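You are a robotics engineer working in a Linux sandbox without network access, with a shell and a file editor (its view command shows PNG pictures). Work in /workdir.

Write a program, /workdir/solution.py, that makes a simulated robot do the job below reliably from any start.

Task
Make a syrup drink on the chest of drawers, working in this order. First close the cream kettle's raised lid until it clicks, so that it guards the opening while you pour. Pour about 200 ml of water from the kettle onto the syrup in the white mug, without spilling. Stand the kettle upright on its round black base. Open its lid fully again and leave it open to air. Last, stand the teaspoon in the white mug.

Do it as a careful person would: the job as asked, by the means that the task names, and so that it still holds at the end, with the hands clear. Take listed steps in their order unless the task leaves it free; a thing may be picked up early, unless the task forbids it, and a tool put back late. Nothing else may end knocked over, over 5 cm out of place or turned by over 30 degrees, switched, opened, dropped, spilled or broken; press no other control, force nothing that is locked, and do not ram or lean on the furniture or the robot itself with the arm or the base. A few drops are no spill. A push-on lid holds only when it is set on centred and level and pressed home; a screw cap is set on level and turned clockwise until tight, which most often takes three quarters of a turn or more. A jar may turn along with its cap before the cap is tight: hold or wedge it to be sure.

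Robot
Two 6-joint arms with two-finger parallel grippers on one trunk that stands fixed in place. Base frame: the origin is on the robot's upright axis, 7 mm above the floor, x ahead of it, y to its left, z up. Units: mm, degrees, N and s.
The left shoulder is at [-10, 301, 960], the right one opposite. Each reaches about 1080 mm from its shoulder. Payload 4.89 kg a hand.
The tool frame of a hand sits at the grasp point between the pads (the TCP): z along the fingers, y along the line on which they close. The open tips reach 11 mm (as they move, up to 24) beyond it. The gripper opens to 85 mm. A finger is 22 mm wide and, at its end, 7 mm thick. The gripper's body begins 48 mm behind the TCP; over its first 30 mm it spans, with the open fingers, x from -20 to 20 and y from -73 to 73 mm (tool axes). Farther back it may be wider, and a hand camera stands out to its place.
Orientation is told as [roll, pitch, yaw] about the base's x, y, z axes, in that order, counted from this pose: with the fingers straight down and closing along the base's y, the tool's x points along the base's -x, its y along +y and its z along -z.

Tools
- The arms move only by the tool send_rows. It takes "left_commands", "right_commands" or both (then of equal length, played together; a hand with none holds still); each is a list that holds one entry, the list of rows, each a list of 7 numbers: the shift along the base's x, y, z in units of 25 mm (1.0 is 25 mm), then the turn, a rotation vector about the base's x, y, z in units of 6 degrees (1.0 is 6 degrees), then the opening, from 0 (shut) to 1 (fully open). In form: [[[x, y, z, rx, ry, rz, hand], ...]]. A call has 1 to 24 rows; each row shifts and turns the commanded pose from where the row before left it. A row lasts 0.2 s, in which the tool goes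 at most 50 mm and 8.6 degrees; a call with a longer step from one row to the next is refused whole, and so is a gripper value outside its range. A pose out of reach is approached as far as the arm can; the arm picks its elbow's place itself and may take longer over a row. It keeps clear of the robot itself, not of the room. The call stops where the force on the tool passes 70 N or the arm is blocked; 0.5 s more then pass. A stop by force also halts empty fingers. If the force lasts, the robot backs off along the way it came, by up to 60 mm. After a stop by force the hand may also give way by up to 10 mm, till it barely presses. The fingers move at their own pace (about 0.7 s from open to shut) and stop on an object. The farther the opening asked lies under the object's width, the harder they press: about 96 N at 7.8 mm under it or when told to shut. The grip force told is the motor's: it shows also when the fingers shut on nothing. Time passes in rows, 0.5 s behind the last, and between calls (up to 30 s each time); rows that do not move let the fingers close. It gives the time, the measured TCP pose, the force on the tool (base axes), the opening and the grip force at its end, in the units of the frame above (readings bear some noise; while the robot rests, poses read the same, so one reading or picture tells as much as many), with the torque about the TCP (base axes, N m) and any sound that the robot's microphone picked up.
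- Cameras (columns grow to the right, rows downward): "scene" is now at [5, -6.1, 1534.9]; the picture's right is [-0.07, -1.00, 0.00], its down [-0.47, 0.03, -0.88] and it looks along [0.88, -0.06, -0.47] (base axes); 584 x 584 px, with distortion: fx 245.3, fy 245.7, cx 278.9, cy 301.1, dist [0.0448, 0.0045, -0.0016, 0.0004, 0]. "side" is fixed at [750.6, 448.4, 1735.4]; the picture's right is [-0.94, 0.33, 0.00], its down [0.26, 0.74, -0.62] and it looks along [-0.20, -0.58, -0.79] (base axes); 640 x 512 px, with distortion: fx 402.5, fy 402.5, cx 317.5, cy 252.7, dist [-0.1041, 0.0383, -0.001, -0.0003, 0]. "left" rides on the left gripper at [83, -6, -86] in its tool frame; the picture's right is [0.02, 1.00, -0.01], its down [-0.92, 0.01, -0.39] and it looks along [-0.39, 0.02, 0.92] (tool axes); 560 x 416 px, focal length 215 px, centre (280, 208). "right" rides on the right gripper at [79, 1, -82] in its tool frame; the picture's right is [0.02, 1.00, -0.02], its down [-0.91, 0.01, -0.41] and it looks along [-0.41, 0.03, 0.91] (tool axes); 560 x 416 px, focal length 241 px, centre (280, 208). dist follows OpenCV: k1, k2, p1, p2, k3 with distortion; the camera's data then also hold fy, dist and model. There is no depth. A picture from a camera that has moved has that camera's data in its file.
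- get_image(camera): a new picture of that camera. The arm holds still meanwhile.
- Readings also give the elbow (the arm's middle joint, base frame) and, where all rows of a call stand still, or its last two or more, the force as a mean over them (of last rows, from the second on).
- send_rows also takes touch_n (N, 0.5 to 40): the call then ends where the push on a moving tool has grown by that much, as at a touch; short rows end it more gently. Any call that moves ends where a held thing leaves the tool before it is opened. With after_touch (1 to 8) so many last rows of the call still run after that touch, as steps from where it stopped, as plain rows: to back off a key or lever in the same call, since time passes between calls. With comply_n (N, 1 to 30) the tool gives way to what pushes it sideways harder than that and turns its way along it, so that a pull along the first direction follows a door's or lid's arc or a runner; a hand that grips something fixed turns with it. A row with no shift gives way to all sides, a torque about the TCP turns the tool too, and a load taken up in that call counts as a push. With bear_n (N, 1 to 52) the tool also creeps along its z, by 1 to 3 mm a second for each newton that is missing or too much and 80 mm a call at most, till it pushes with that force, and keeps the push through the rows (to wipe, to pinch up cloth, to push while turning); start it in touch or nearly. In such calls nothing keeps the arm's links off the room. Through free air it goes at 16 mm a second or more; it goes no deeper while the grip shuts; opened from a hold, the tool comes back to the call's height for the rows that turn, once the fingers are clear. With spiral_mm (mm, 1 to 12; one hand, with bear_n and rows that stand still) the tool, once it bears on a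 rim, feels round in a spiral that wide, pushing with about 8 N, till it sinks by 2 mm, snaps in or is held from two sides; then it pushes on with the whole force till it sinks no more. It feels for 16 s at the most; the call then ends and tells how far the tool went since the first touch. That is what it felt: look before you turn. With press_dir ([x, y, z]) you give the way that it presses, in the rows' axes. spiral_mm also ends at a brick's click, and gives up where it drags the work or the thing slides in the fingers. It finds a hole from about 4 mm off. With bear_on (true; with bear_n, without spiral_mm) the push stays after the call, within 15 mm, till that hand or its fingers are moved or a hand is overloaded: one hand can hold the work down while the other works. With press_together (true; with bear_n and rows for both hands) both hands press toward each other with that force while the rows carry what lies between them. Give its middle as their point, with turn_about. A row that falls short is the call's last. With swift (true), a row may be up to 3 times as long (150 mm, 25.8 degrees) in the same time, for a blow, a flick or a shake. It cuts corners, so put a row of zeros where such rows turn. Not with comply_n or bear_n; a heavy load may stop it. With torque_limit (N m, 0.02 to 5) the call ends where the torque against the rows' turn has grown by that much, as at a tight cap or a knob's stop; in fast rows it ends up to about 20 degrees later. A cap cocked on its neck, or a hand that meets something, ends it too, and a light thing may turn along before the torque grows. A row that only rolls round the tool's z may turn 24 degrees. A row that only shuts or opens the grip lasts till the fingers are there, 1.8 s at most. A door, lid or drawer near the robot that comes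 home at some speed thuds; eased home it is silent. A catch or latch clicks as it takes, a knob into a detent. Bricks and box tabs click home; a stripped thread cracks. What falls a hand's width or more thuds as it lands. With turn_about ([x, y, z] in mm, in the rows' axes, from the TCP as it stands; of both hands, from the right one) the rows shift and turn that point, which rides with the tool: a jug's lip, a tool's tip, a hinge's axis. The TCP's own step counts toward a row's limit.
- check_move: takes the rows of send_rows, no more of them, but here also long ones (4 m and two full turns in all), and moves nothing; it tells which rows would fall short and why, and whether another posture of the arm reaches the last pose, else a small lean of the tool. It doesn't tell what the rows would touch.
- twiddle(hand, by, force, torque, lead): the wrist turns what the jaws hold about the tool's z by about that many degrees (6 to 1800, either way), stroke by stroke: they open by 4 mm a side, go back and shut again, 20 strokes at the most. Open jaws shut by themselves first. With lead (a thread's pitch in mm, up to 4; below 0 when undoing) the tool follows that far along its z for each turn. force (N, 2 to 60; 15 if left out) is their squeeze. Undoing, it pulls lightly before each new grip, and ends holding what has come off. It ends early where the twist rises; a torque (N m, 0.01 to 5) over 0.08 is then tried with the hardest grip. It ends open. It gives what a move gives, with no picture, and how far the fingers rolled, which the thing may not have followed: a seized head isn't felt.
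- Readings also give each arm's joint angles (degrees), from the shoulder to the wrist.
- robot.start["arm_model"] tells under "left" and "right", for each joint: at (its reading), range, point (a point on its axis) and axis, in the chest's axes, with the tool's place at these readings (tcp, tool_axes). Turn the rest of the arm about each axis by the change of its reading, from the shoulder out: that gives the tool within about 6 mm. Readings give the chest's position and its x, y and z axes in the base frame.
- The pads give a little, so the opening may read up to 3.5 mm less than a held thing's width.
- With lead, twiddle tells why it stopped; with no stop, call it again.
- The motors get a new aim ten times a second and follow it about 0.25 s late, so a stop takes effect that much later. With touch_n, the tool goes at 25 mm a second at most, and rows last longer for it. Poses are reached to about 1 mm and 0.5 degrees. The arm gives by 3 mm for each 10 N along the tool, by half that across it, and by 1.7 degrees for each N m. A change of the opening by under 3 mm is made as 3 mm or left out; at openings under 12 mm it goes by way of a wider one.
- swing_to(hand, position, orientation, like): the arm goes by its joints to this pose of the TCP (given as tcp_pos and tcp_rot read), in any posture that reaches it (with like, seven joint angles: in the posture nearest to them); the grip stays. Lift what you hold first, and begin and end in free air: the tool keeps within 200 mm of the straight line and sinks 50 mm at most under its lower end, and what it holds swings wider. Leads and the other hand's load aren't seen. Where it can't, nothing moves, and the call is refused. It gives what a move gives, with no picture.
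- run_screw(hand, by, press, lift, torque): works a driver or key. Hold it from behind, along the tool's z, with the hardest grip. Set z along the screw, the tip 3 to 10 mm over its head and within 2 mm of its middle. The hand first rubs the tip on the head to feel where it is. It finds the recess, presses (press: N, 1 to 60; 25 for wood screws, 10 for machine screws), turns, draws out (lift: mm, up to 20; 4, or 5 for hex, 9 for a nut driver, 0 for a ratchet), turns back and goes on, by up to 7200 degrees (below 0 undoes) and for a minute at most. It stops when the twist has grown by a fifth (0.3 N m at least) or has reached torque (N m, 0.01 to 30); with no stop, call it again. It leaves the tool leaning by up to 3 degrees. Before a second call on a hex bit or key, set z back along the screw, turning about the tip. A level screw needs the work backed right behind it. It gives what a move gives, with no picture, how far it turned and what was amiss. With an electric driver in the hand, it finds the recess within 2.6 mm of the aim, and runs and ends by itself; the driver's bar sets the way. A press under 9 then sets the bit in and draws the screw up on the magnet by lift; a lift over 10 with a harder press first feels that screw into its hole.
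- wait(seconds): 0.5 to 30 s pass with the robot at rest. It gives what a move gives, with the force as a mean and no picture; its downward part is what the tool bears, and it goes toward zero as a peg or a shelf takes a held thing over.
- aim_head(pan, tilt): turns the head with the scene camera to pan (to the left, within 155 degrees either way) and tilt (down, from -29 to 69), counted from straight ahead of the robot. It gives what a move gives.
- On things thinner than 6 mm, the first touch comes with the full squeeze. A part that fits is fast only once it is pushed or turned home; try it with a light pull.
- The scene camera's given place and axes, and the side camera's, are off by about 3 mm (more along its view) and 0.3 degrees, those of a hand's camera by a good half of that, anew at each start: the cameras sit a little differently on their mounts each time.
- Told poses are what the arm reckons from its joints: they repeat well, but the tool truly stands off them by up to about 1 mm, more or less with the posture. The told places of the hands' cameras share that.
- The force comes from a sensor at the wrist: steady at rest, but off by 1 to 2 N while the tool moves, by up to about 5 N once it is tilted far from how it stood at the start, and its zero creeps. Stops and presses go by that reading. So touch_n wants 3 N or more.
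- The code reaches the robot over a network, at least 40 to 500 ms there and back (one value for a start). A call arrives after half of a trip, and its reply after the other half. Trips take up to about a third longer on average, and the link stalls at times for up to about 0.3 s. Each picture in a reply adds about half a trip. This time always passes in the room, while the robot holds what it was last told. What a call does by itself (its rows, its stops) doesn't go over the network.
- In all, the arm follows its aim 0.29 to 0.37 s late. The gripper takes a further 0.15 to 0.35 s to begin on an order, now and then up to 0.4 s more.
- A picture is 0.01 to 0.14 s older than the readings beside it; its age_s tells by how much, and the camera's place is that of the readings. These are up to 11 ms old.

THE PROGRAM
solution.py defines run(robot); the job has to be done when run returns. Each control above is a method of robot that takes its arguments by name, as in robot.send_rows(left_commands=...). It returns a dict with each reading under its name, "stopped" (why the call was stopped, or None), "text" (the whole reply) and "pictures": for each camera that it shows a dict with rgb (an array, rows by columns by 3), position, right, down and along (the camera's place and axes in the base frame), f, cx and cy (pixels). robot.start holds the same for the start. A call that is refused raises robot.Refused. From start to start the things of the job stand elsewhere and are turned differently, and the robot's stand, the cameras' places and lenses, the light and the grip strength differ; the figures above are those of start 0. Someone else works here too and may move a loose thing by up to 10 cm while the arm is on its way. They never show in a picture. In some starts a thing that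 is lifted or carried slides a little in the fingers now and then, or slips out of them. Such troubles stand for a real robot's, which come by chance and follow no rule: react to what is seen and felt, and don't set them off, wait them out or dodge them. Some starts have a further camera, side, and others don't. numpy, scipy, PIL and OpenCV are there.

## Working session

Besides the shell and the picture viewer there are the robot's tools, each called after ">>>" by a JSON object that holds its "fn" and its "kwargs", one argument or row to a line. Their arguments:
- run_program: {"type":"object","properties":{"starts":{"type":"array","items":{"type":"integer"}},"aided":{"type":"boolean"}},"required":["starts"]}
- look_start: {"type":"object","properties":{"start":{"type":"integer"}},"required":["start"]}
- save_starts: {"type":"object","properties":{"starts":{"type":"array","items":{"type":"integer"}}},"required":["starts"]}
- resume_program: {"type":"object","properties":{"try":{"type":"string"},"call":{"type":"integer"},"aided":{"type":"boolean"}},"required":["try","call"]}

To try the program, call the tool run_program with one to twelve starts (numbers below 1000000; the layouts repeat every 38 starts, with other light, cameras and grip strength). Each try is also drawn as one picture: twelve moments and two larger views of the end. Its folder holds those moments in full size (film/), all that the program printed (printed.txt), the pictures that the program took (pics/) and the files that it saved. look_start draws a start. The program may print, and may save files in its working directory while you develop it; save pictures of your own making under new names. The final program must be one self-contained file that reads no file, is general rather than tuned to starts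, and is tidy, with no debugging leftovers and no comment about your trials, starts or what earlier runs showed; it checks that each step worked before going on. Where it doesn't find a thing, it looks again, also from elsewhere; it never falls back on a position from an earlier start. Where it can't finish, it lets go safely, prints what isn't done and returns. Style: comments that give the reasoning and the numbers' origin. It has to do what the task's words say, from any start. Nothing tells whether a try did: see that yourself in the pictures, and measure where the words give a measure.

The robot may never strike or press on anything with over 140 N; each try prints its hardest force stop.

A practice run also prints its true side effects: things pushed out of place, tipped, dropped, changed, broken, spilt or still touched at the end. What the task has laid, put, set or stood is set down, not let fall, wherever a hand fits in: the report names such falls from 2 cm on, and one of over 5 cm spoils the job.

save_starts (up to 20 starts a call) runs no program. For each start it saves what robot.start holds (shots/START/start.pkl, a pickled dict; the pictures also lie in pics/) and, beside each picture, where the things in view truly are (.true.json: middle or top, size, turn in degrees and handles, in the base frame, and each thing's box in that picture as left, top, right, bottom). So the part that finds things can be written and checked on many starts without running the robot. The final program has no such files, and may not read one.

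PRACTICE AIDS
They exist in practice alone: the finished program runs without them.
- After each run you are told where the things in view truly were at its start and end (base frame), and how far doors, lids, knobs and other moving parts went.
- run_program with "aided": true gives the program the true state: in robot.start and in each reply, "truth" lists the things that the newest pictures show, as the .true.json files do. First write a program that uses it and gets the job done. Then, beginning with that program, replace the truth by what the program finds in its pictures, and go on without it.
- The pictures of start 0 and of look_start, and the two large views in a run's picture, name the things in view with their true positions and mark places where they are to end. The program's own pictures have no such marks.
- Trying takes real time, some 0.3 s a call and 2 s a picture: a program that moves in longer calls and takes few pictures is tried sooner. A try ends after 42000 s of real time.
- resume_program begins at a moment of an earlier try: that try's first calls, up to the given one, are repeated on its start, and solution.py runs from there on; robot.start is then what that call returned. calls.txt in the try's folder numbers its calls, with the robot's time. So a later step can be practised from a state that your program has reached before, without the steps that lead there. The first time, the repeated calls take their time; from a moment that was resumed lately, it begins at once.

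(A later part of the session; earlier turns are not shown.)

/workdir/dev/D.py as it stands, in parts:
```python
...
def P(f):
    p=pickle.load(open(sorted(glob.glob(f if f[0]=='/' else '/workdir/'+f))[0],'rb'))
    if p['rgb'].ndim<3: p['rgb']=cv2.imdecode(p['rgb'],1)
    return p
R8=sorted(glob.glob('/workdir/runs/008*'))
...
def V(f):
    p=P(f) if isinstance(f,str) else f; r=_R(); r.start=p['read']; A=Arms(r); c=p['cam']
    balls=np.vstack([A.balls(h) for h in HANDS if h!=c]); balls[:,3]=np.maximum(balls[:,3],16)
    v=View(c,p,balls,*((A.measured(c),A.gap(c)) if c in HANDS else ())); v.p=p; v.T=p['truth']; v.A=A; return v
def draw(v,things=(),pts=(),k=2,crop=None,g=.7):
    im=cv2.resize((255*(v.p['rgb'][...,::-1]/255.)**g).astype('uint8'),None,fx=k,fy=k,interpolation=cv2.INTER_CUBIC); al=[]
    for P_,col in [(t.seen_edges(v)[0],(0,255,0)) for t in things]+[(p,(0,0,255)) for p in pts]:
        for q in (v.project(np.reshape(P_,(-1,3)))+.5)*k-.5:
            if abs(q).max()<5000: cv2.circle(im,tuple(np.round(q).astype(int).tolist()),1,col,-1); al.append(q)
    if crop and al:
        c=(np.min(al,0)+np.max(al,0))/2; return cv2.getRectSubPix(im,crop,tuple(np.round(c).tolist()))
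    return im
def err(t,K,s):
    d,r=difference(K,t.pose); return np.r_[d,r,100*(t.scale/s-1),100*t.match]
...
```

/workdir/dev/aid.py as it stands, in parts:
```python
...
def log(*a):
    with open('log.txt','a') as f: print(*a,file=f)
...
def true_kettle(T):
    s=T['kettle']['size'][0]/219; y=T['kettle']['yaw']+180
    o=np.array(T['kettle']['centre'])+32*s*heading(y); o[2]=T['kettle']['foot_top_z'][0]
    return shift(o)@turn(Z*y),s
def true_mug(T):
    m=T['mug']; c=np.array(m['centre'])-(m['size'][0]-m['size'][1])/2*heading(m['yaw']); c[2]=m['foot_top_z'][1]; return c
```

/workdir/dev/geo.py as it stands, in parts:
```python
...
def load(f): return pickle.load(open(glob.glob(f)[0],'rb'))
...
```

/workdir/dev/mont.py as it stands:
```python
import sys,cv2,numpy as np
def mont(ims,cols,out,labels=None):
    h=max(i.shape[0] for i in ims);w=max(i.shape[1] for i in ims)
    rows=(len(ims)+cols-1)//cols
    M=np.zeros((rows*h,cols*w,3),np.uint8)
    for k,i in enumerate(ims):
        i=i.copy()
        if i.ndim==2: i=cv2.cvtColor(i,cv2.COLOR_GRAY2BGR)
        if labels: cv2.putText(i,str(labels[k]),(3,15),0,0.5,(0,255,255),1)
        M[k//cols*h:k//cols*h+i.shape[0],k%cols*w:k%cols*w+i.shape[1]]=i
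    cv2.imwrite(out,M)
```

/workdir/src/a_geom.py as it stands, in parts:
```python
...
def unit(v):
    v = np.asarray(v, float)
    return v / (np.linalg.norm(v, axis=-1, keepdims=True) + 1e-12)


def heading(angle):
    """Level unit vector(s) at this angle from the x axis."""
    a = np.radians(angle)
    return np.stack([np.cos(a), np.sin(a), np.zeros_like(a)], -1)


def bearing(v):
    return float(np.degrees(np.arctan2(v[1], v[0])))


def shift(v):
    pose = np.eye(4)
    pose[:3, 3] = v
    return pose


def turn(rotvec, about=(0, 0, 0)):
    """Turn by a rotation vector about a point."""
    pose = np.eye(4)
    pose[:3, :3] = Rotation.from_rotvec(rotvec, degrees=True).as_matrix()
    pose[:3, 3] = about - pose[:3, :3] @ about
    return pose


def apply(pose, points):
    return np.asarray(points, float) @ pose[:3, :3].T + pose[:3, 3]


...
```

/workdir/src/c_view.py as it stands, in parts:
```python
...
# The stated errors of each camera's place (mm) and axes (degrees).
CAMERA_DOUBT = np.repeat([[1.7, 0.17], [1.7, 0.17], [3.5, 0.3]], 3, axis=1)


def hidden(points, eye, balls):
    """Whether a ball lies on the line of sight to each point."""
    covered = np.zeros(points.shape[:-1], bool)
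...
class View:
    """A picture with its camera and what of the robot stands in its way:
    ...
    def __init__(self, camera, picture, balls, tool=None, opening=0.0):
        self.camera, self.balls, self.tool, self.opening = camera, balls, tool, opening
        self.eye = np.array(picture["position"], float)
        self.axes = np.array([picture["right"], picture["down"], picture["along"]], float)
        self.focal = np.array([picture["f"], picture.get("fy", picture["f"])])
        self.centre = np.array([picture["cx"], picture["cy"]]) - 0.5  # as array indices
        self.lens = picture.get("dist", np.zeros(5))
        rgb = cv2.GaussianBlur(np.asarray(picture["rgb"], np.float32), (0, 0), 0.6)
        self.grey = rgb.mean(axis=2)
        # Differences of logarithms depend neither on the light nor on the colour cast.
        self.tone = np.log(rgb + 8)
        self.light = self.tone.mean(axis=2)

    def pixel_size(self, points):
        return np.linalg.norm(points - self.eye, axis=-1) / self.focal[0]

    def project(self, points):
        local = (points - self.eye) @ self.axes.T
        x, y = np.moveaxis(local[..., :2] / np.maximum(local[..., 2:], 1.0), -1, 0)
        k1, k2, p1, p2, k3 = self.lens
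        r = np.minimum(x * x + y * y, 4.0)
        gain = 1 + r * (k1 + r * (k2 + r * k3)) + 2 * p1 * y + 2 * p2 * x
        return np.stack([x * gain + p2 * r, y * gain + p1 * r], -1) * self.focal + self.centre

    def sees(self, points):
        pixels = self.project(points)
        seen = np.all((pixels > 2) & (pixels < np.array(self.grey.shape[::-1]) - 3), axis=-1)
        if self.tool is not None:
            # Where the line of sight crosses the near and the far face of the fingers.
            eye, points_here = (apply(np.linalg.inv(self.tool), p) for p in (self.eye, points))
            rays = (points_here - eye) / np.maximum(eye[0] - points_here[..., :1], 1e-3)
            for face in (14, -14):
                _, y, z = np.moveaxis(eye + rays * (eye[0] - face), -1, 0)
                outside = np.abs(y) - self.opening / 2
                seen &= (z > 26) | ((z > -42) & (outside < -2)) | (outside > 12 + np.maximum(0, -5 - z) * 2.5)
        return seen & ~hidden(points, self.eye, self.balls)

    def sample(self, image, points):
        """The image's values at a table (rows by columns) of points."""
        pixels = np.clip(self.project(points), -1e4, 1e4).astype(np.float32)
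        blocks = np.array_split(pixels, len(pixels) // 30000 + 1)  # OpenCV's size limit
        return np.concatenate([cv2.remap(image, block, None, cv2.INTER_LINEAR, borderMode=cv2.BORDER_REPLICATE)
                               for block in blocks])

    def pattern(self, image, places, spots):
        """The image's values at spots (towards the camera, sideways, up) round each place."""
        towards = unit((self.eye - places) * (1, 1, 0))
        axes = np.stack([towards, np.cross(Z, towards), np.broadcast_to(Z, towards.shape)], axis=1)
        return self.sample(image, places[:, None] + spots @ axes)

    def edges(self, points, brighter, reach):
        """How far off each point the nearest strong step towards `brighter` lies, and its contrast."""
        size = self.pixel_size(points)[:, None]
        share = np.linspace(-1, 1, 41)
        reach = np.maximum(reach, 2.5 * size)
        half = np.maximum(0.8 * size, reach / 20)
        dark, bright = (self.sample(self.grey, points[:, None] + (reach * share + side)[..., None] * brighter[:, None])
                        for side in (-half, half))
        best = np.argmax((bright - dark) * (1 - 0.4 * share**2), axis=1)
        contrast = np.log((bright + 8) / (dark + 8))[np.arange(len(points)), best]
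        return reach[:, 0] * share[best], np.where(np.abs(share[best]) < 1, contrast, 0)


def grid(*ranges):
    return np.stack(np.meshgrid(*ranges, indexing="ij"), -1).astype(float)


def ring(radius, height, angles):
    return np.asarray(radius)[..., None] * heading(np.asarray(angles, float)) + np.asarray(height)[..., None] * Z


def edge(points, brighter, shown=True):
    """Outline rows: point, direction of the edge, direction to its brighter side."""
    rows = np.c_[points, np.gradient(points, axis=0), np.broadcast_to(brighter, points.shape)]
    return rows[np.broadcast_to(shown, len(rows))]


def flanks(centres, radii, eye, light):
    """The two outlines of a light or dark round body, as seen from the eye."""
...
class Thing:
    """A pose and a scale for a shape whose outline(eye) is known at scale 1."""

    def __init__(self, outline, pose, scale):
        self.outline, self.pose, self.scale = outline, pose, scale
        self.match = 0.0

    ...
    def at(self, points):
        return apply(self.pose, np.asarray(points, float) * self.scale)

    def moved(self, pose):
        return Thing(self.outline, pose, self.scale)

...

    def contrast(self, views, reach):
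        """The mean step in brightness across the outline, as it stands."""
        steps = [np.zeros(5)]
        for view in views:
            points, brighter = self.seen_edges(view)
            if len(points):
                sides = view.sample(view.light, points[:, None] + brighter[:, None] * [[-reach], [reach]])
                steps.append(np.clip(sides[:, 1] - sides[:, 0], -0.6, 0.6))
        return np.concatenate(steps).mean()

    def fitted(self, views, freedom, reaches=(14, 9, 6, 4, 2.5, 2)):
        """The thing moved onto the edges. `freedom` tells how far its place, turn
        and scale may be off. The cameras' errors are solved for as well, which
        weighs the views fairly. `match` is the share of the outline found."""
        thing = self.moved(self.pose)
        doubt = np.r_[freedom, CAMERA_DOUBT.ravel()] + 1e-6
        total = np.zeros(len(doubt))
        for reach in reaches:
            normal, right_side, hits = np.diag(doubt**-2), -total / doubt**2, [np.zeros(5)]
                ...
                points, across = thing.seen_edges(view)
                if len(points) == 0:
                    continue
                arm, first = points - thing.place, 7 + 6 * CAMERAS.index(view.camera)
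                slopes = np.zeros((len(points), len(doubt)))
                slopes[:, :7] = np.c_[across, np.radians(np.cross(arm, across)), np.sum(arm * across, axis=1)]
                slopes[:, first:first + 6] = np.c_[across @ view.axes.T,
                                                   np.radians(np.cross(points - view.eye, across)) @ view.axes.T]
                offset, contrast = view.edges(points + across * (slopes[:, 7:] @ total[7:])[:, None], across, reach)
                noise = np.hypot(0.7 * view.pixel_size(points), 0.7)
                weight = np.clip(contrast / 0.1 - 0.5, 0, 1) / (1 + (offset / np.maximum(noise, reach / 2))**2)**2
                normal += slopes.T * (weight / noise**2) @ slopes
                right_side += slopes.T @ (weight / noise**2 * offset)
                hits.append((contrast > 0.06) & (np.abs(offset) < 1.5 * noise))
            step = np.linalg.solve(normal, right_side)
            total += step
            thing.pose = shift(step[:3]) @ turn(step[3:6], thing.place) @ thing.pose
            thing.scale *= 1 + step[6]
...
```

```bash
cd /workdir && python3 - <<'E'
s=open('src/c_view.py').read()
s=s.replace('''        rgb = cv2.GaussianBlur(np.asarray(picture["rgb"], np.float32), (0, 0), 0.6)
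        self.grey = rgb.mean(axis=2)
        # Differences of logarithms depend neither on the light nor on the colour cast.
        self.tone = np.log(rgb + 8)
        self.light = self.tone.mean(axis=2)
''','''        # Differences of logarithms depend neither on the light nor on the colour
        # cast. The 8 grey levels added keep the grain in black things small.
        self.tone = np.log(cv2.GaussianBlur(np.asarray(picture["rgb"], np.float32), (0, 0), 0.6) + 8)
        self.light = self.channel(LIGHT)

    def channel(self, weights):
        return self.tone @ np.float32(weights)
''')
s=s.replace("self.grey.shape","self.light.shape")
s=s.replace('''CAMERA_DOUBT = np.repeat([[1.7, 0.17], [1.7, 0.17], [3.5, 0.3]], 3, axis=1)
''','''CAMERA_DOUBT = np.repeat([[1.7, 0.17], [1.7, 0.17], [3.5, 0.3]], 3, axis=1)
# Weights of red, green and blue that make a thing stand out from the brown wood.
LIGHT, STEEL = (0.3, 0.4, 0.3), (-0.85, 0.2, 0.9)
BLUE, PINK, YELLOW = (-1, 0, 1), (0.7, -1.2, 0.6), (0.6, 0.7, -1)
''')
s=s.replace("def edges(self, points, brighter, reach):","def edges(self, points, brighter, reach, colour=LIGHT):")
s=s.replace('''        dark, bright = (self.sample(self.grey, points''','''        image = np.exp(self.channel(colour))
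        dark, bright = (self.sample(image, points''')
s=s.replace("np.log((bright + 8) / (dark + 8))","np.log(bright / dark)")
s=s.replace('''    def __init__(self, outline, pose, scale):
        self.outline, self.pose, self.scale = outline, pose, scale
''','''    def __init__(self, outline, pose, scale, colour=LIGHT):
        self.outline, self.pose, self.scale, self.colour = outline, pose, scale, colour
''')
s=s.replace("return Thing(self.outline, pose, self.scale)","return Thing(self.outline, pose, self.scale, self.colour)")
s=s.replace('''                offset, contrast = view.edges(points + across * (slopes[:, 7:] @ total[7:])[:, None], across, reach)
''','''                expected = points + across * (slopes[:, 7:] @ total[7:])[:, None]
                offset, contrast = view.edges(expected, across, reach, self.colour)
''')
a=s.index("    def contrast(self"); b=s.index("    def fitted(")
s=s[:a]+s[b:]
open('src/c_view.py','w').write(s)
E
cat > src/d_things.py <<'E'
# ---------------------------------------------------------------------------
# The things' shapes at scale 1, measured in close pictures. All share one
# scale. Origins lie under the middle; x points to the kettle's spout, the mug's
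# handle and the spoon's bowl.
# ---------------------------------------------------------------------------

TOP_SIZE = np.array([448.0, 798.0])  # of the chest of drawers
BASE_RADIUS, BASE_HEIGHT = 89.5, 23.0
FOOT_HEIGHT = 16.0  # of the kettle on its base, whose plug reaches into the foot
RIM_HEIGHT = 195.0
LIP = np.array([81.0, 0, RIM_HEIGHT])
HINGE = np.array([-62.0, 0, 199])
KNOB, KNOB_WIDTH = np.array([12.5, 0, 223]), 23.0  # with the lid shut
LID_OPEN = 82.0
HANDLE = np.array([(-72, 0, 178), (-84, 0, 180), (-96, 0, 180.5), (-108, 0, 177.5), (-117, 0, 168), (-121, 0, 156),
                   (-122, 0, 140), (-123, 0, 124), (-124, 0, 108), (-125, 0, 92), (-126, 0, 76),
                   (-126, 0, 61), (-121, 0, 49), (-111, 0, 42.5), (-99, 0, 39), (-88, 0, 36.5)])
HANDLE_RADIUS = 11.0
MUG_RADIUS, MUG_BORE, MUG_HEIGHT = 39.3, 35.0, 95.0
SPOON_HALF = 70.0
ROUND = np.arange(0, 360, 10.0)


def body_radius(height):
    return np.interp(height, (22, RIM_HEIGHT), (79.2, 60.8))


def spout_bulge(angle):
    return 20 * np.exp(-(((angle + 180) % 360 - 180) / 17)**2)


def lid_turn(angle):
    return turn(-Y * angle, HINGE)


def kettle_outline(eye):
    heights = np.linspace(25, 160, 12)
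    body = np.c_[heights[:, None] * Z, body_radius(heights)]

    def on_body(height, angle, brighter, proud=0.0):
        points = ring(body_radius(height) + proud, height, angle)
        facing = np.sum((unit(points * (1, 1, 0)) + 0.11 * Z) * unit(eye - points), axis=1)
        return edge(points, brighter, facing > 0.2)

    handle = flanks(HANDLE, HANDLE_RADIUS, eye, light=False)
    rim = np.r_[-126:-30:12, -30:30:4, 30:130:12].astype(float)
    return np.vstack([
        flanks(body[:, :3], body[:, 3], eye, light=True),
        handle[~hidden(handle[:, :3], eye, body + (0, 0, 0, 2))],
        on_body(16.4, ROUND, Z),  # the black foot
        on_body(np.linspace(40, 135, 8), 87.6, -X, 0.9),  # the gauge's side and top
        on_body(144.6, np.linspace(78, 85, 3), Z, 0.9),
        edge(ring(55.8 + spout_bulge(rim), RIM_HEIGHT, rim), heading(rim), eye[2] > RIM_HEIGHT + 40)])


def kettle_balls(kettle, lid):
    """Balls that line the kettle's skin, with the lid at this angle."""
    height, angle = grid(np.linspace(7, RIM_HEIGHT - 6, 13), np.arange(0, 360, 15)).reshape(-1, 2).T
    body = ring(body_radius(height) - 7 + spout_bulge(angle) * np.clip((height - 150) / 39, 0, 1)**2, height, angle)
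    cover = np.vstack([ring(50, 199, np.arange(45, 320, 30)), ring(25, 204, np.arange(0, 360, 60)), KNOB])
    switch = ring([88, 104, 118], 23, 120)
    parts = ((body, 8), (HANDLE, HANDLE_RADIUS), (apply(lid_turn(lid), cover), 11), (switch, 12))
    return np.vstack([np.c_[kettle.at(points), np.full(len(points), radius)] for points, radius in parts])


def base_outline(eye):
    near = heading(ROUND) @ eye > BASE_RADIUS
    return np.vstack([edge(ring(BASE_RADIUS - 0.5, 0.0, ROUND), heading(ROUND), near),
                      edge(ring(BASE_RADIUS - 3, FOOT_HEIGHT - 1, ROUND), heading(ROUND), ~near)])


def mug_outline(eye):
    outwards = heading(ROUND)
    return np.vstack([flanks(np.linspace(12, 85, 7)[:, None] * Z, MUG_RADIUS, eye, light=True),
                      edge(ring(38.0, 4.5, ROUND), Z, outwards @ eye > 60),
                      edge(ring(39.8, MUG_HEIGHT, ROUND), -outwards, outwards @ eye < 25),
                      edge(ring(35.9, MUG_HEIGHT, ROUND), outwards, outwards @ eye > 25)])


def spoon_point(along, across=0.0):
    """A point of the lying spoon; its handle rises from the top to the neck."""
    height = np.interp(along, (-70, 14, 28, 70), (2, 13, 11, 8))
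    return np.stack(np.broadcast_arrays(along, across, height), -1)


def spoon_outline(eye):
    along, angles = np.linspace(-64, 16, 11), np.linspace(-135, 135, 15)
    bowl = heading(angles) * (22.5, 14.3, 0)
    parts = [edge(spoon_point(along, side * np.interp(along, (-60, 16), (5, 2.7))), -side * Y) for side in (-1, 1)]
    return np.vstack(parts + [edge(spoon_point(47.5 + bowl[:, 0], bowl[:, 1]), -heading(angles)),
                              edge(spoon_point(-SPOON_HALF, np.array([-2.0, 2.0])), X)])


# ---------------------------------------------------------------------------
# Finding things. Each search gives None where nothing fits well enough.
# ---------------------------------------------------------------------------

def upright(place, yaw=0.0, height=0.0, scale=0.0):
    """Freedom of a fit for a thing that stands level."""
    return place, place, height, 0, 0, yaw, scale


def best_match(things, least):
    best = max(things, key=lambda thing: thing.match, default=None)
    return best if best is not None and best.match >= least else None


def search_kettle(views):
    """A light body between a black base and a dark top, anywhere within reach."""
    places = grid(np.arange(700, 940, 15), np.arange(480, 1020, 14), np.arange(-550, 550, 14))
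    places = places.reshape(len(places), -1, 3)
    body = np.vstack([ring(body_radius(height), height, (-55, -20, 20, 55)) for height in (30, 80, 130, 175)])
    dark = (ring(83, -2, np.linspace(-60, 60, 6)), ring(35, RIM_HEIGHT, np.arange(0, 360, 60)))

    def score(view, level):
        light = np.sort(view.pattern(view.light, level, body), axis=1)[:, 2:10].mean(axis=1)  # skips the gauge
        step = light - np.maximum(*(view.pattern(view.light, level, spots).mean(axis=1) for spots in dark))
        return np.where(view.sees(level + 100 * Z), step, 0)

    def fit(place, yaw):
        kettle = Thing(kettle_outline, shift(place) @ turn(Z * yaw), 1.0)
        return kettle.fitted(views, upright(20, 10, 20, 0.02), (20, 14, 9, 6, 4))

    scores = np.array([sum(score(view, level) for view in views) for level in places])
    leaders = [places[i, np.argmax(scores[i])] for i in np.argsort(-scores.max(axis=1))[:8]]
    turned = best_match([fit(place, yaw) for place in leaders[:2] for yaw in range(0, 360, 15)], 0)
    return best_match([fit(place, turned.yaw) for place in leaders], 0.6)


def straight_edges(views, origin, yaw, distances, span):
    """How well a straight edge across the direction `yaw` shows at each distance."""
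    out = heading(yaw)
    points = origin + grid(distances, span) @ [out, np.cross(Z, out)]
    total, count = 0, 10
    for view in views:
        reach, seen = 1.2 * view.pixel_size(points)[..., None] * out, view.sees(points)
        step = view.sample(view.tone, points + reach) - view.sample(view.tone, points - reach)
        total += np.sum(np.tanh(2 * np.linalg.norm(step, axis=2)) * seen, axis=1)
        count += seen.sum(axis=1)
    return total / count


def search_top(views, kettle):
    """Pose of the middle of the chest's top: two pairs of edges round the kettle."""
    def pair(origin, yaw, size, span):
        distances = np.arange(-size + 80, -80, 2)
        near, far = (straight_edges(views, origin, yaw, distances + more, span) for more in (0, size))
        score = near + ndimage.maximum_filter(far, 7)
        return score.max(), yaw, distances[np.argmax(score)] + size / 2

    depth, width = TOP_SIZE * kettle.scale
    middle = kettle.at(-FOOT_HEIGHT * Z)
    _, yaw, ahead = max(pair(middle, yaw, depth, np.arange(-200, 500, 25)) for yaw in np.arange(-25, 25, 0.5))
    middle += ahead * heading(yaw)
    middle += pair(middle, yaw + 90, width, np.arange(-200, 200, 15))[2] * heading(yaw + 90)
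    return shift(middle) @ turn(Z * yaw)


def search_wall(views, top):
    """Distance from the top's middle to the wall on its right, by the edge of the 80 mm skirting."""
    distances = np.arange(TOP_SIZE[1] / 2 + 100, 1000, 3)
    score = straight_edges(views, np.r_[top[:2, 3], 80], bearing(top[:3, 0]) - 90, distances, np.arange(-900, -350, 25))
    return distances[np.argmax(score)]


def agreed(views, places, height, score):
    """Mean of score(view) over the views that see this height over each place.
    The half vote added makes one view count for less than several."""
    seen = np.array([view.sees(places + height * Z) for view in views])
    return np.sum(seen * np.array([score(view) for view in views]), axis=0) / (seen.sum(axis=0) + 0.5)


def peaks(places, score, count, apart):
    """Indices of the best places that lie apart."""
    score, found = score.copy(), []
    for _ in range(count):
        found.append(np.argmax(score))
        score[np.linalg.norm(places - places[found[-1]], axis=1) < apart] = -np.inf
    return found


def search_coloured(views, places, colour, radius, heights, least):
    """Place of a thing that has this colour at these heights of its axis."""
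    inside = np.vstack([ring(0.65 * radius, height, (0, 90, 180, 270)) for height in heights])
    beside = np.vstack([ring(1.5 * radius, height, (90, 270)) for height in heights])

    def score(view):
        image = view.channel(colour)
        return (view.pattern(image, places, inside).mean(axis=1) - view.pattern(image, places, beside).mean(axis=1) / 2
                - np.median(view.sample(image, places[::20, None])) / 2)

    scores = agreed(views, places, np.mean(heights), score)
    DBG.append(scores.max())
    return places[np.argmax(scores)] if scores.max() > least else None


def search_tumbler(views, places, scale):
    """Of the clear glass only the rim shows, as a thin dark ring."""
    rim = ring(38.5, 91.5, ROUND[::2]) * scale

    def score(view):
        lines = cv2.morphologyEx(view.light, cv2.MORPH_BLACKHAT, np.ones((5, 5), np.uint8))
        return np.sort(view.pattern(np.minimum(lines, 0.15), places, rim), axis=1)[:, :12].mean(axis=1)

    scores = agreed(views, places, 91.5 * scale, score)
    DBG.append(10*scores[peaks(places,scores,2,40)])
    return places[np.argmax(scores)] if scores.max() > 0.025 else None


def search_mug(views, places, scale):
    """A white ring and wall that are lighter than what lies beside them."""
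    inside = np.vstack([ring(37, MUG_HEIGHT, ROUND[::4]), ring(37, 20, (-50, 0, 50)), ring(37, 60, (-50, 0, 50))])
    beside = np.vstack([ring(52, MUG_HEIGHT, (100, 140, 180, 220, 260)), ring(52, 0, (-80, -40, 0, 40, 80))])

    def score(view):
        light, dark = (np.sort(view.pattern(view.light, places, spots * scale), axis=1) for spots in (inside, beside))
        return light[:, :10].mean(axis=1) - dark[:, 2:9].mean(axis=1)

    leaders = places[peaks(places, agreed(views, places, MUG_HEIGHT * scale, score), 3, 20)]
    mug = best_match([Thing(mug_outline, shift(place), scale).fitted(views, upright(10, height=1), (9, 6, 4, 2.5, 2))
                      for place in leaders], 0.6)
    if mug is None:
        return None
    yaws = np.arange(0, 360, 4.0)
    handle = mug.at(ring((52, 62, 70, 70, 60), (79, 74, 60, 44, 28), yaws[:, None]))
    lightness = 0
    for view in views:
        clear = view.sees(handle) & ~hidden(handle, view.eye, post_balls(mug.place, 41 * scale, MUG_HEIGHT * scale))
        values = view.sample(view.light, handle)
        lightness += np.sum(clear * (values - np.percentile(values, 30)), axis=1)
    mug.pose = mug.pose @ turn(Z * yaws[np.argmax(lightness)])
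    return mug


def post_balls(place, radius, height):
    heights = np.linspace(0.3 * radius, height - 0.3 * radius, int(2 * height / radius) + 1)
    return np.c_[place + heights[:, None] * Z, np.full(len(heights), radius)]


def search_spoon(views, places, scale):
    """A steel-grey bowl on the wood, and a handle that leads off it."""
    def score(view):
        image = view.channel(STEEL)
        around = np.sort(view.pattern(image, places, ring(30, 0, ROUND[::3])), axis=1)
        return view.pattern(image, places, ring(7, 8, ROUND[::6])).mean(axis=1) - around[:, 6:11].mean(axis=1)

    yaws, spoons = np.arange(0, 360, 2.0), []
    for bowl in places[peaks(places, agreed(views, places, 8, score), 6, 8)]:
        poses = [shift(bowl) @ turn(Z * yaw) @ shift(-47.5 * scale * X) for yaw in yaws]
        lines = [np.array([apply(pose, spoon_point(np.linspace(-62, 18, 12), across) * scale) for pose in poses])
                 for across in (0, -11, 11)]
        ridge = 0
        for view in views:
            middle, left, right = (view.sample(view.channel(STEEL), line) for line in lines)
            ridge += np.sum(view.sees(lines[0]) * np.clip(middle - np.maximum(left, right), 0, 0.3), axis=1)
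        spoon = Thing(spoon_outline, poses[np.argmax(ridge)], scale, STEEL)
        spoons.append(spoon.fitted(views, upright(8, 6, 1), (8, 6, 4, 2.5, 2)))
    DBG.append(np.array([s.match*100 for s in spoons]).round())
    return best_match(spoons, 0.6)


E
sed -i '1a DBG=[]' dev/D.py
cat > /tmp/t.py <<'E'
exec(open('/workdir/dev/D.py').read())
for d in R8:
    t=time.time(); DBG.clear()
    v0=[V(f) for f in sorted(glob.glob(d+'/*park.pkl'))]; T=V(d+'/*left_mug.pkl').T; K,s0=true_kettle(T)
    vs=[V(d+f'/*{n}.pkl') for n in('left_A','left_B','right_A','right_B')]
    k=search_kettle(v0).fitted(v0+vs,upright(20,10,20,.04)); s=k.scale
    top=search_top(vs[:3],k); wall=search_wall(v0[2:],top)
    def pl(st):
        a,b=TOP_SIZE*s/2; return apply(top,grid(np.arange(-a,a,st),np.arange(-b,b,st),[0]).reshape(-1,3))
    vs.append(v0[0])
    def cover(b):
        for v in vs: v.balls=np.vstack([v.balls,b])
    cover(post_balls(k.place,78*s,195*s))
    m=search_mug(vs,pl(7),s); cover(post_balls(m.place,42,95))
    e=lambda p,n:None if p is None else (p-T[n]['centre'])[:2].round() if n in T else '?'
    f=search_coloured(vs,pl(5),BLUE,37*s,np.array([30,100,170])*s,.2)
    ti=search_coloured(vs,pl(5),PINK,40*s,np.array([112])*s,.05)
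    b=search_coloured(vs,pl(4),YELLOW,15*s,np.array([207])*s,.2)
    cover(post_balls(f,38,265)); cover(post_balls(ti,48,116))
    tu=search_tumbler(vs,pl(2),s); sp=search_spoon(vs,pl(4),s)
    print(d[-2:],round(time.time()-t),err(k,K,s0)[[0,1,2,5,6,7]],'mug',m.at(Z*95)-true_mug(T),round((m.yaw-T['mug']['yaw']+180)%360-180),round(m.match,2),e(f,'vacuum flask'),e(ti,'tea tin'),e(b,'water bottle'),e(tu,'tumbler'),sp and (e(sp.place,'teaspoon').tolist(),round(sp.yaw-T['teaspoon']['yaw'])))
    print('    ',np.array(DBG[:3])*10,(DBG[3]*10),DBG[4])
E
python3 /tmp/t.py
```

```text
Traceback (most recent call last):
  File "/tmp/t.py", line 6, in <module>
    k=search_kettle(v0).fitted(v0+vs,upright(20,10,20,.04)); s=k.scale
      ^^^^^^^^^^^^^^^^^^^^^^^^
AttributeError: 'NoneType' object has no attribute 'fitted'
```

```bash
cd /workdir && cat > /tmp/t2.py <<'E'
exec(open('/workdir/dev/D.py').read())
d=R8[0]
v0=[V(f) for f in sorted(glob.glob(d+'/*park.pkl'))]; K,s0=true_kettle(v0[0].T)
bm=best_match
def best_match(th,l):
    print([ (t.place.round().tolist(),round(t.yaw),round(t.match,2)) for t in th][:8]); return bm(th,l)
print(K[:3,3]); search_kettle(v0); print(err(Thing(kettle_outline,K,s0).fitted(v0,upright(20,10,20,.02)),K,s0))
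E
python3 /tmp/t2.py
```

```text
[ 760.8 -297.1  786. ]
[([874.0, 519.0, -153.0], -2, np.float64(0.34)), ([868.0, 515.0, -141.0], 16, np.float64(0.37)), ([873.0, 516.0, -144.0], 27, np.float64(0.35)), ([873.0, 524.0, -146.0], 49, np.float64(0.34)), ([872.0, 519.0, -145.0], 64, np.float64(0.31)), ([868.0, 517.0, -136.0], 79, np.float64(0.37)), ([871.0, 523.0, -146.0], 92, np.float64(0.33)), ([870.0, 518.0, -141.0], 103, np.float64(0.34))]
[([871.0, 516.0, -138.0], -71, np.float64(0.45)), ([930.0, 718.0, 248.0], -70, np.float64(0.3)), ([894.0, 519.0, -180.0], -70, np.float64(0.36)), ([860.0, 501.0, -110.0], -72, np.float64(0.4)), ([919.0, 496.0, -175.0], -67, np.float64(0.28)), ([858.0, 834.0, 159.0], -69, np.float64(0.36)), ([845.0, 809.0, 183.0], -70, np.float64(0.33)), ([777.0, 859.0, 106.0], -72, np.float64(0.29))]
[-0.5  0.8 -0.4  0.   0.   0.2 -0.2 95.3]
```

```bash
cd /workdir && python3 - <<'E'
s=open('src/d_things.py').read()
s=s.replace('''    places = grid(np.arange(700, 940, 15), np.arange(480, 1020, 14), np.arange(-550, 550, 14))
    places = places.reshape(len(places), -1, 3)
''','''    places = np.array([grid(np.arange(480, 1020, 14), np.arange(-550, 550, 14), height).reshape(-1, 3)
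                       for height in range(700, 940, 15)])
''')
open('src/d_things.py','w').write(s)
E
python3 /tmp/t.py
```

```text
38 5 [-1.2 -0.1  0.9  0.3 -0.4 94.4] mug [-2.4  1.6  1.1] 2 0.92 [-8.  6.] [-19.  -3.] [-1.  3.] [-2. -1.] ([-3.0, 1.0], 1)
     [10.6  3.9  8.1] [7.  3.7] [90. 90. 91. 91. 90. 88.]
39 5 [-0.5 -1.9 -1.5  0.1  0.3 92.1] mug [-1.7 -0.2 -0.6] 0 0.93 [-22.  -1.] [-20.  -3.] [-1. -2.] [-2.  1.] ([-0.0, 3.0], 0)
     [10.7  3.7 12.5] [7.  4.8] [33. 31. 30. 28. 27. 94.]
41 5 [ 1.1 -1.7  2.9  0.1 -0.4 91.9] mug [3.7 0.7 2.5] 5 0.95 [-19.  -7.] [-18. -10.] [ 1. -0.] [ 1. -0.] ([1.0, -0.0], 1)
     [12.1  3.1 11.1] [5.4 3.6] [93. 87. 93. 90. 93. 88.]
43 5 [ 0.8 -0.7  1.1  0.4 -0.3 93.4] mug [-1.4  1.   1.5] 0 0.94 [-16.  -6.] [-23. -11.] [9. 2.] [-1.  1.] ([-0.0, 0.0], 1)
     [10.7  3.6  5.7] [6.6 3.7] [28. 26. 32. 92. 27. 24.]
44 5 [-0.6 -1.  -0.1  0.2 -0.2 90.4] mug [-1.5 -0.5 -0.3] -4 0.93 [-8. -2.] [-13.  -5.] [ 7. -3.] [-3.  2.] ([-3.0, 2.0], 1)
     [10.   3.6  7.5] [5.8 4.5] [89. 88. 82. 80. 89. 25.]
47 5 [-0.1 -1.2 -0.2 -0.5 -0.3 92.2] mug [-2.8  0.1  0.2] 1 0.95 [-13.   1.] [-19.  -3.] [-1. -3.] [2. 2.] ([0.0, 1.0], -1)
     [10.6  3.4  9.6] [3.9 3.3] [89. 90. 88. 34. 88. 80.]
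50 5 [-0.4 -2.3  0.8  0.5 -0.4 93.7] mug [ 0.3 -0.1  0.8] 2 0.97 [-10.   2.] [-17. -12.] [1. 1.] [-1. -1.] ([0.0, -0.0], 0)
     [11.1  3.1 10.4] [7.1 3.6] [91. 34. 89. 85. 24. 31.]
55 5 [-0.  -1.9  1.9 -0.2 -0.5 92.4] mug [ 0.5 -0.9  1.2] 2 0.98 [-8.  3.] [-8. -7.] [ 1. -1.] [0. 2.] ([1.0, 1.0], 1)
     [9.8 3.2 9.6] [5.3 3.4] [90. 91. 22. 16. 29. 23.]
56 5 [ 0.3 -0.6  0.7 -0.2 -0.3 91. ] mug [ 0.2 -1.   0.7] -1 0.93 [-14.  -1.] [-10. -11.] [-0.  1.] [-0.  0.] ([-1.0, 1.0], 1)
     [9.9 2.8 6.5] [4.3 4. ] [91. 92. 91. 89. 19. 16.]
58 5 [-0.1 -1.7  1.3  0.5 -0.3 92.3] mug [-1.6 -0.3  1.7] 0 0.93 [-11.  -3.] [-21. -10.] [-2.  1.] [ 0. -2.] ([0.0, -1.0], 1)
     [10.7  3.3  7.9] [6.3 3.7] [96. 95. 96. 94. 95. 72.]
62 5 [ 0.1 -0.5  0.7  0.1 -0.1 93.7] mug [-1.3  0.6  0.2] 1 0.96 [-19.  -2.] [-14. -14.] [-4.  3.] [-3. -2.] ([-2.0, 1.0], 2)
     [10.8  3.7 10.5] [6.3 4.3] [94. 95. 94. 89. 94. 43.]
64 5 [ 0.5 -2.   0.2  0.1 -0.  94.9] mug [ 0.1 -1.8  0.5] -1 0.93 [-10.  -1.] [  0. -13.] [ 2. -0.] [-1. -1.] ([-1.0, -2.0], -1)
     [10.9  2.8 11.3] [7.9 4. ] [89. 90. 73. 89. 62. 37.]
```

```bash
cd /workdir && python3 - <<'E'
s=open('src/d_things.py').read()
a=s.index("def search_coloured("); b=s.index("def search_mug(")
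s=s[:a]+'''def search_coloured(views, places, colour, radius, low, high):
    """Place of an upright round thing that has this colour between two heights."""
    def border(radius, inset):
        sides = [ring(radius, height, (90, 270)) for height in np.linspace(low, high, 4)]
        return np.vstack(sides + [ring(radius, low + inset, (-40, 0, 40)), ring(radius, high - inset, (140, 180, 220))])

    def score(view):
        image = view.channel(colour)
        image = np.clip(image - np.median(view.sample(image, places[::20, None])) - 0.5, 0, 1)
        inside, beside = (view.pattern(image, places, spots).mean(axis=1)
                          for spots in (border(0.8 * radius, 3), border(1.2 * radius + 2, -3)))
        return inside - beside

    scores = agreed(views, places, (low + high) / 2, score)
    DBG.append(scores[peaks(places,scores,2,90)])
    return places[np.argmax(scores)] if scores.max() > 0.2 else None


def search_tumbler(views, places, scale):
    """Of the clear glass only the rim shows, as a thin dark ring."""
    def score(view):
        inner, rim, outer = (view.pattern(view.light, places, ring(radius, 91.5, ROUND[::2]) * scale)
                             for radius in (35, 38.5, 42))
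        return np.clip(np.minimum(inner, outer) - rim, -0.02, 0.06).mean(axis=1)

    scores = agreed(views, places, 91.5 * scale, score)
    DBG.append(10*scores[peaks(places,scores,2,40)])
    return places[np.argmax(scores)] if scores.max() > 0.01 else None


'''+s[b:]
open('src/d_things.py','w').write(s)
s=open('src/c_view.py').read()
s=s.replace("BLUE, PINK, YELLOW = (-1, 0, 1), (0.7, -1.2, 0.6), (0.6, 0.7, -1)","BLUE, PINK, YELLOW = (-1.2, 0, 1.2), (2.2, -4, 2.0), (1.0, 1.3, -2.0)")
open('src/c_view.py','w').write(s)
s=open('/tmp/t.py').read()
s=s.replace("37*s,np.array([30,100,170])*s,.2","37*s,8*s,160*s").replace("40*s,np.array([112])*s,.05","44*s,0,114*s").replace("15*s,np.array([207])*s,.2","15*s,200*s,213*s").replace("np.array(DBG[:3])*10","*np.array(DBG[:3])*10").replace(",DBG[4])",")").replace("err(k,K,s0)[[0,1,2,5,6,7]],'mug',m.at(Z*95)-true_mug(T),round((m.yaw-T['mug']['yaw']+180)%360-180),round(m.match,2),","").replace(",sp and (e(sp.place,'teaspoon').tolist(),round(sp.yaw-T['teaspoon']['yaw'])))",",end='')")
open('/tmp/t.py','w').write(s)
E
python3 /tmp/t.py
```

```text
38 6 [2. 4.] [2. 5.] [-1.  3.] [-2. -1.]     [6.5 1.1] [3.8 0.9] [5.3 1.6] [2.2 0.3]
39 6 [-2.  0.] [-1.  4.] [ 3. -2.] [-2.  1.]     [6.6 1. ] [4.1 1.2] [7.4 2.2] [2.1 0.5]
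41 6 [ 1. -1.] [7. 1.] [ 1. -0.] [ 1. -0.]     [7.1 1.5] [2.5 0.4] [6.1 2.2] [1.7 0.5]
43 6 [-1. -3.] [-7. -3.] [5. 2.] [-1.  1.]     [5.9 1.4] [2.6 0.7] [3.7 1.4] [1.9 0.5]
44 6 [2. 4.] [-8. -5.] [11. -3.] [-3.  2.]     [6.  1.1] [2.8 0.9] [5.2 2. ] [1.5 0.8]
47 6 [-3.  1.] [ 6. -1.] [ 3. -3.] [2. 2.]     [5.9 1.1] [3.2 0.5] [5.3 2.5] [1.1 0.7]
50 6 [5. 3.] [ 3. -1.] [1. 1.] [-1. -1.]     [6.4 1.1] [2.9 0.4] [7.1 1.9] [2.  0.8]
55 6 [-3. -2.] [7. 7.] [ 1. -1.] [-2. -0.]     [5.3 1.4] [2.6 0.5] [6.7 1.1] [1.4 0.9]
56 6 [-5. -0.] [4. 5.] [4. 2.] [-2.  0.]     [5.6 1. ] [2.1 0.5] [5.3 2.7] [1.2 0.9]
58 6 [-1.  1.] [6. 3.] [2. 0.] [-2. -2.]     [6.5 1.4] [3.7 1. ] [5.6 1.7] [2.  0.4]
62 6 [1. 3.] [-8. -4.] [-0. -2.] [-3. -2.]     [6.5 1.4] [3.  0.9] [5.9 1.5] [1.7 0.5]
64 6 [-0. -2.] [8. 6.] [-2.  0.] [-1. -1.]     [6.5 1.5] [2.2 0.7] [7.2 2.1] [2.6 0.7]
```

```bash
cd /workdir && cat > /tmp/t2.py <<'E'
exec(open('/workdir/dev/D.py').read())
ims=[]
for d in [R8[i] for i in(4,5,7,8)]:
    for n in('left_A','left_B','right_A','scene_park','spoon','left_mug'):
        v=V(d+f'/*{n}.pkl'); c=np.array(v.T['tumbler']['centre']); im=draw(v,k=2.5); q=(v.project(c)+.5)*2.5
        ims.append(cv2.getRectSubPix(im,(260,240),tuple(q.tolist())))
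mont(ims,6,'/tmp/a.png')
E
python3 /tmp/t2.py
```

```text
Traceback (most recent call last):
  File "/tmp/t2.py", line 5, in <module>
    v=V(d+f'/*{n}.pkl'); c=np.array(v.T['tumbler']['centre']); im=draw(v,k=2.5); q=(v.project(c)+.5)*2.5
                                    ~~~^^^^^^^^^^^
KeyError: 'tumbler'
```

View /tmp/a.png

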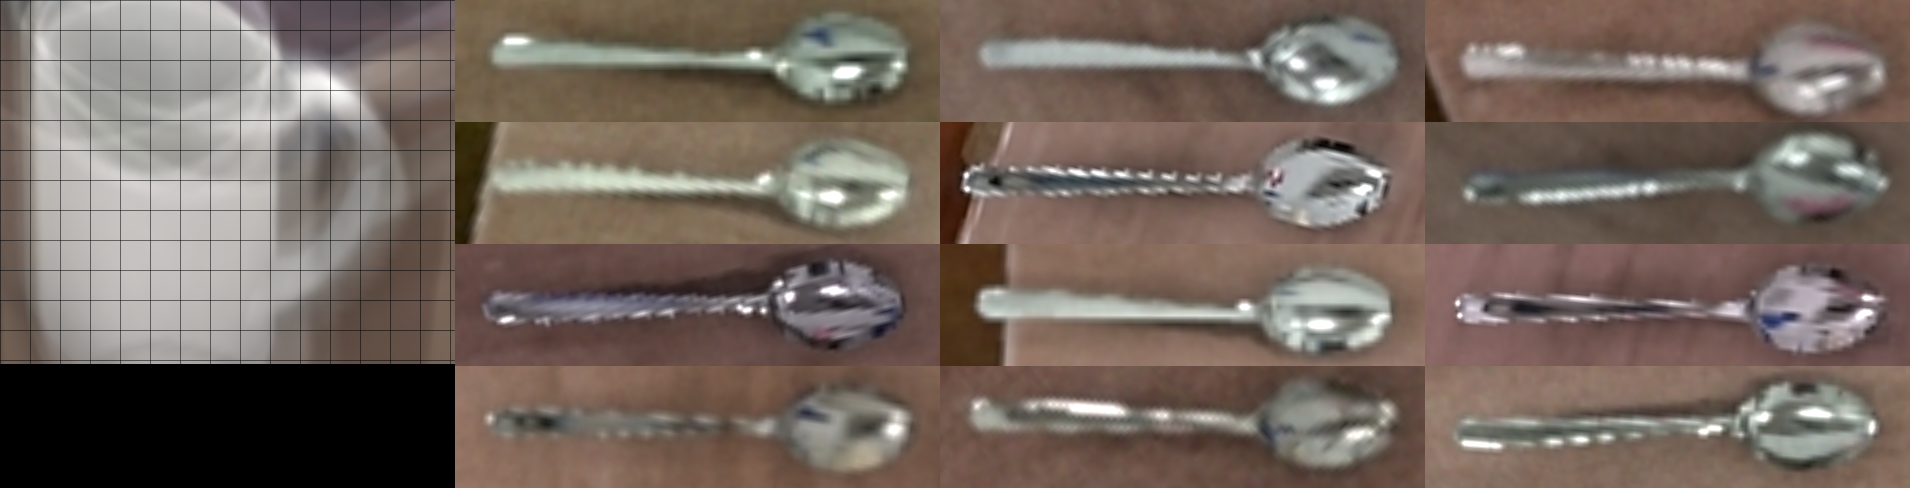

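```bash
cd /workdir && sed -i "s/c=np.array(v.T\['tumbler'\]/c=np.array(P(d+'\/*left_mug.pkl')['truth']['tumbler']/" /tmp/t2.py && python3 /tmp/t2.py && sed -i 's/DBG.append(10\*scores\[peaks(places,scores,2,40)\])/pk=peaks(places,scores,2,40); DBG.append(np.r_[10*scores[pk],(places[pk[1]]-places[pk[0]])[:2]\/10,[v.sees(places[pk[1:]]+91*Z)[0]\/10 for v in views]])/' src/d_things.py && sed -i 's/for d in R8:/for d in R8[4:9]:/' /tmp/t.py && python3 /tmp/t.py
```

```text
44 6 [2. 4.] [-8. -5.] [11. -3.] [-3.  2.]     [6.  1.1] [2.8 0.9] [5.2 2. ] [   1.5    0.8  128.1 -458.8    0.     0.     0.     1.     0. ]
47 6 [-3.  1.] [ 6. -1.] [ 3. -3.] [2. 2.]     [5.9 1.1] [3.2 0.5] [5.3 2.5] [   1.1    0.7  306.  -421.3    1.     0.     0.     0.     0. ]
50 6 [5. 3.] [ 3. -1.] [1. 1.] [-1. -1.]     [6.4 1.1] [2.9 0.4] [7.1 1.9] [  2.    0.8 161.9 -87.    1.    0.    0.    0.    0. ]
55 5 [-3. -2.] [7. 7.] [ 1. -1.] [-2. -0.]     [5.3 1.4] [2.6 0.5] [6.7 1.1] [   1.4    0.9  244.8 -368.2    0.     1.     1.     0.     0. ]
56 6 [-5. -0.] [4. 5.] [4. 2.] [-2.  0.]     [5.6 1. ] [2.1 0.5] [5.3 2.7] [   1.2    0.9  351.4 -436.3    0.     0.     1.     0.     0. ]
```

View /tmp/a.png

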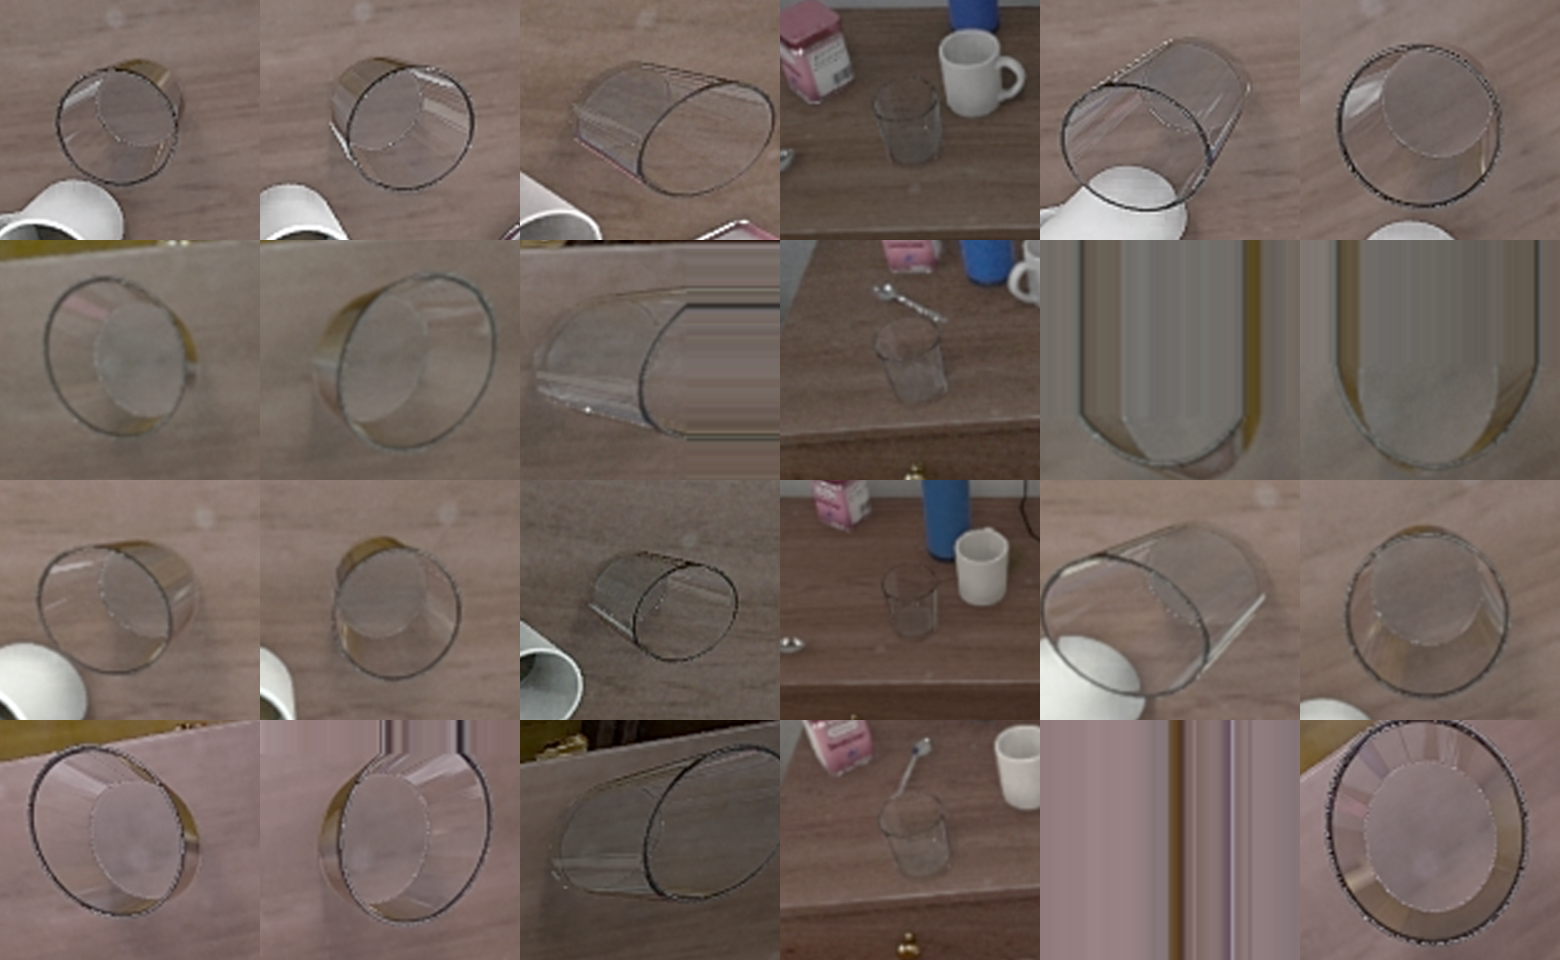

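```bash
cd /workdir && ls runs/005_start2/*.pkl | xargs -n1 basename | tr '\n' ' '; cat > /tmp/t2.py <<'E'
exec(open('/workdir/dev/D.py').read())
import json
T={}
for f in glob.glob('shots/2/pics/*.true.json'):
    for t in json.load(open(f))['things']: T[t['name']]=t
K,s=true_kettle(T); M=true_mug(T)-95*s*Z; ims=[]
for f in sorted(glob.glob('runs/005_start2/*left*.pkl')):
    p=P(f); v=View('left',p,[]); v.p=p
    m=Thing(mug_outline,shift(M),s).fitted([v],upright(5),(6,4,2.5,2))
    if m.match<.5: continue
    a0=bearing(M-v.eye); G=grid(np.arange(100,0,-.5),a0+np.arange(-80,80,1.))
    u=v.sample(p['rgb'],m.at(ring(35,G[...,0],G[...,1])))[...,::-1]
    im=cv2.getRectSubPix(draw(v,k=2,g=1),(200,200),tuple(((v.project(m.at(80*Z))+.5)*2).tolist()))
    ims.append(np.hstack([im,u])); print(f[-22:],round(m.match,2),m.place-M)
mont(ims[:3]+ims[-9:],4,'/tmp/a.png')
E
python3 /tmp/t2.py | tail -12
```

```text
p00_scene.pkl p01_left.pkl p02_right.pkl p03_right.pkl p04_right.pkl p05_right.pkl p06_right.pkl p07_L40.pkl p08_L42.pkl p09_L44.pkl p10_L46.pkl p11_L48.pkl p12_L50.pkl p13_L52.pkl p14_L54.pkl p15_L56.pkl p16_L58.pkl p17_L60.pkl p18_L62.pkl p19_L64.pkl p20_L66.pkl p21_L68.pkl p22_L70.pkl p23_L72.pkl p24_L74.pkl p25_L76.pkl p26_L78.pkl p27_scene.pkl p28_side.pkl p29_left.pkl p30_left.pkl 05_start2/p01_left.pkl 0.93 [-0.4 -0.1 -0. ]
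05_start2/p29_left.pkl 0.93 [-0.4 -0.1 -0. ]
05_start2/p30_left.pkl 0.93 [-0.3 -0.1 -0. ]
```

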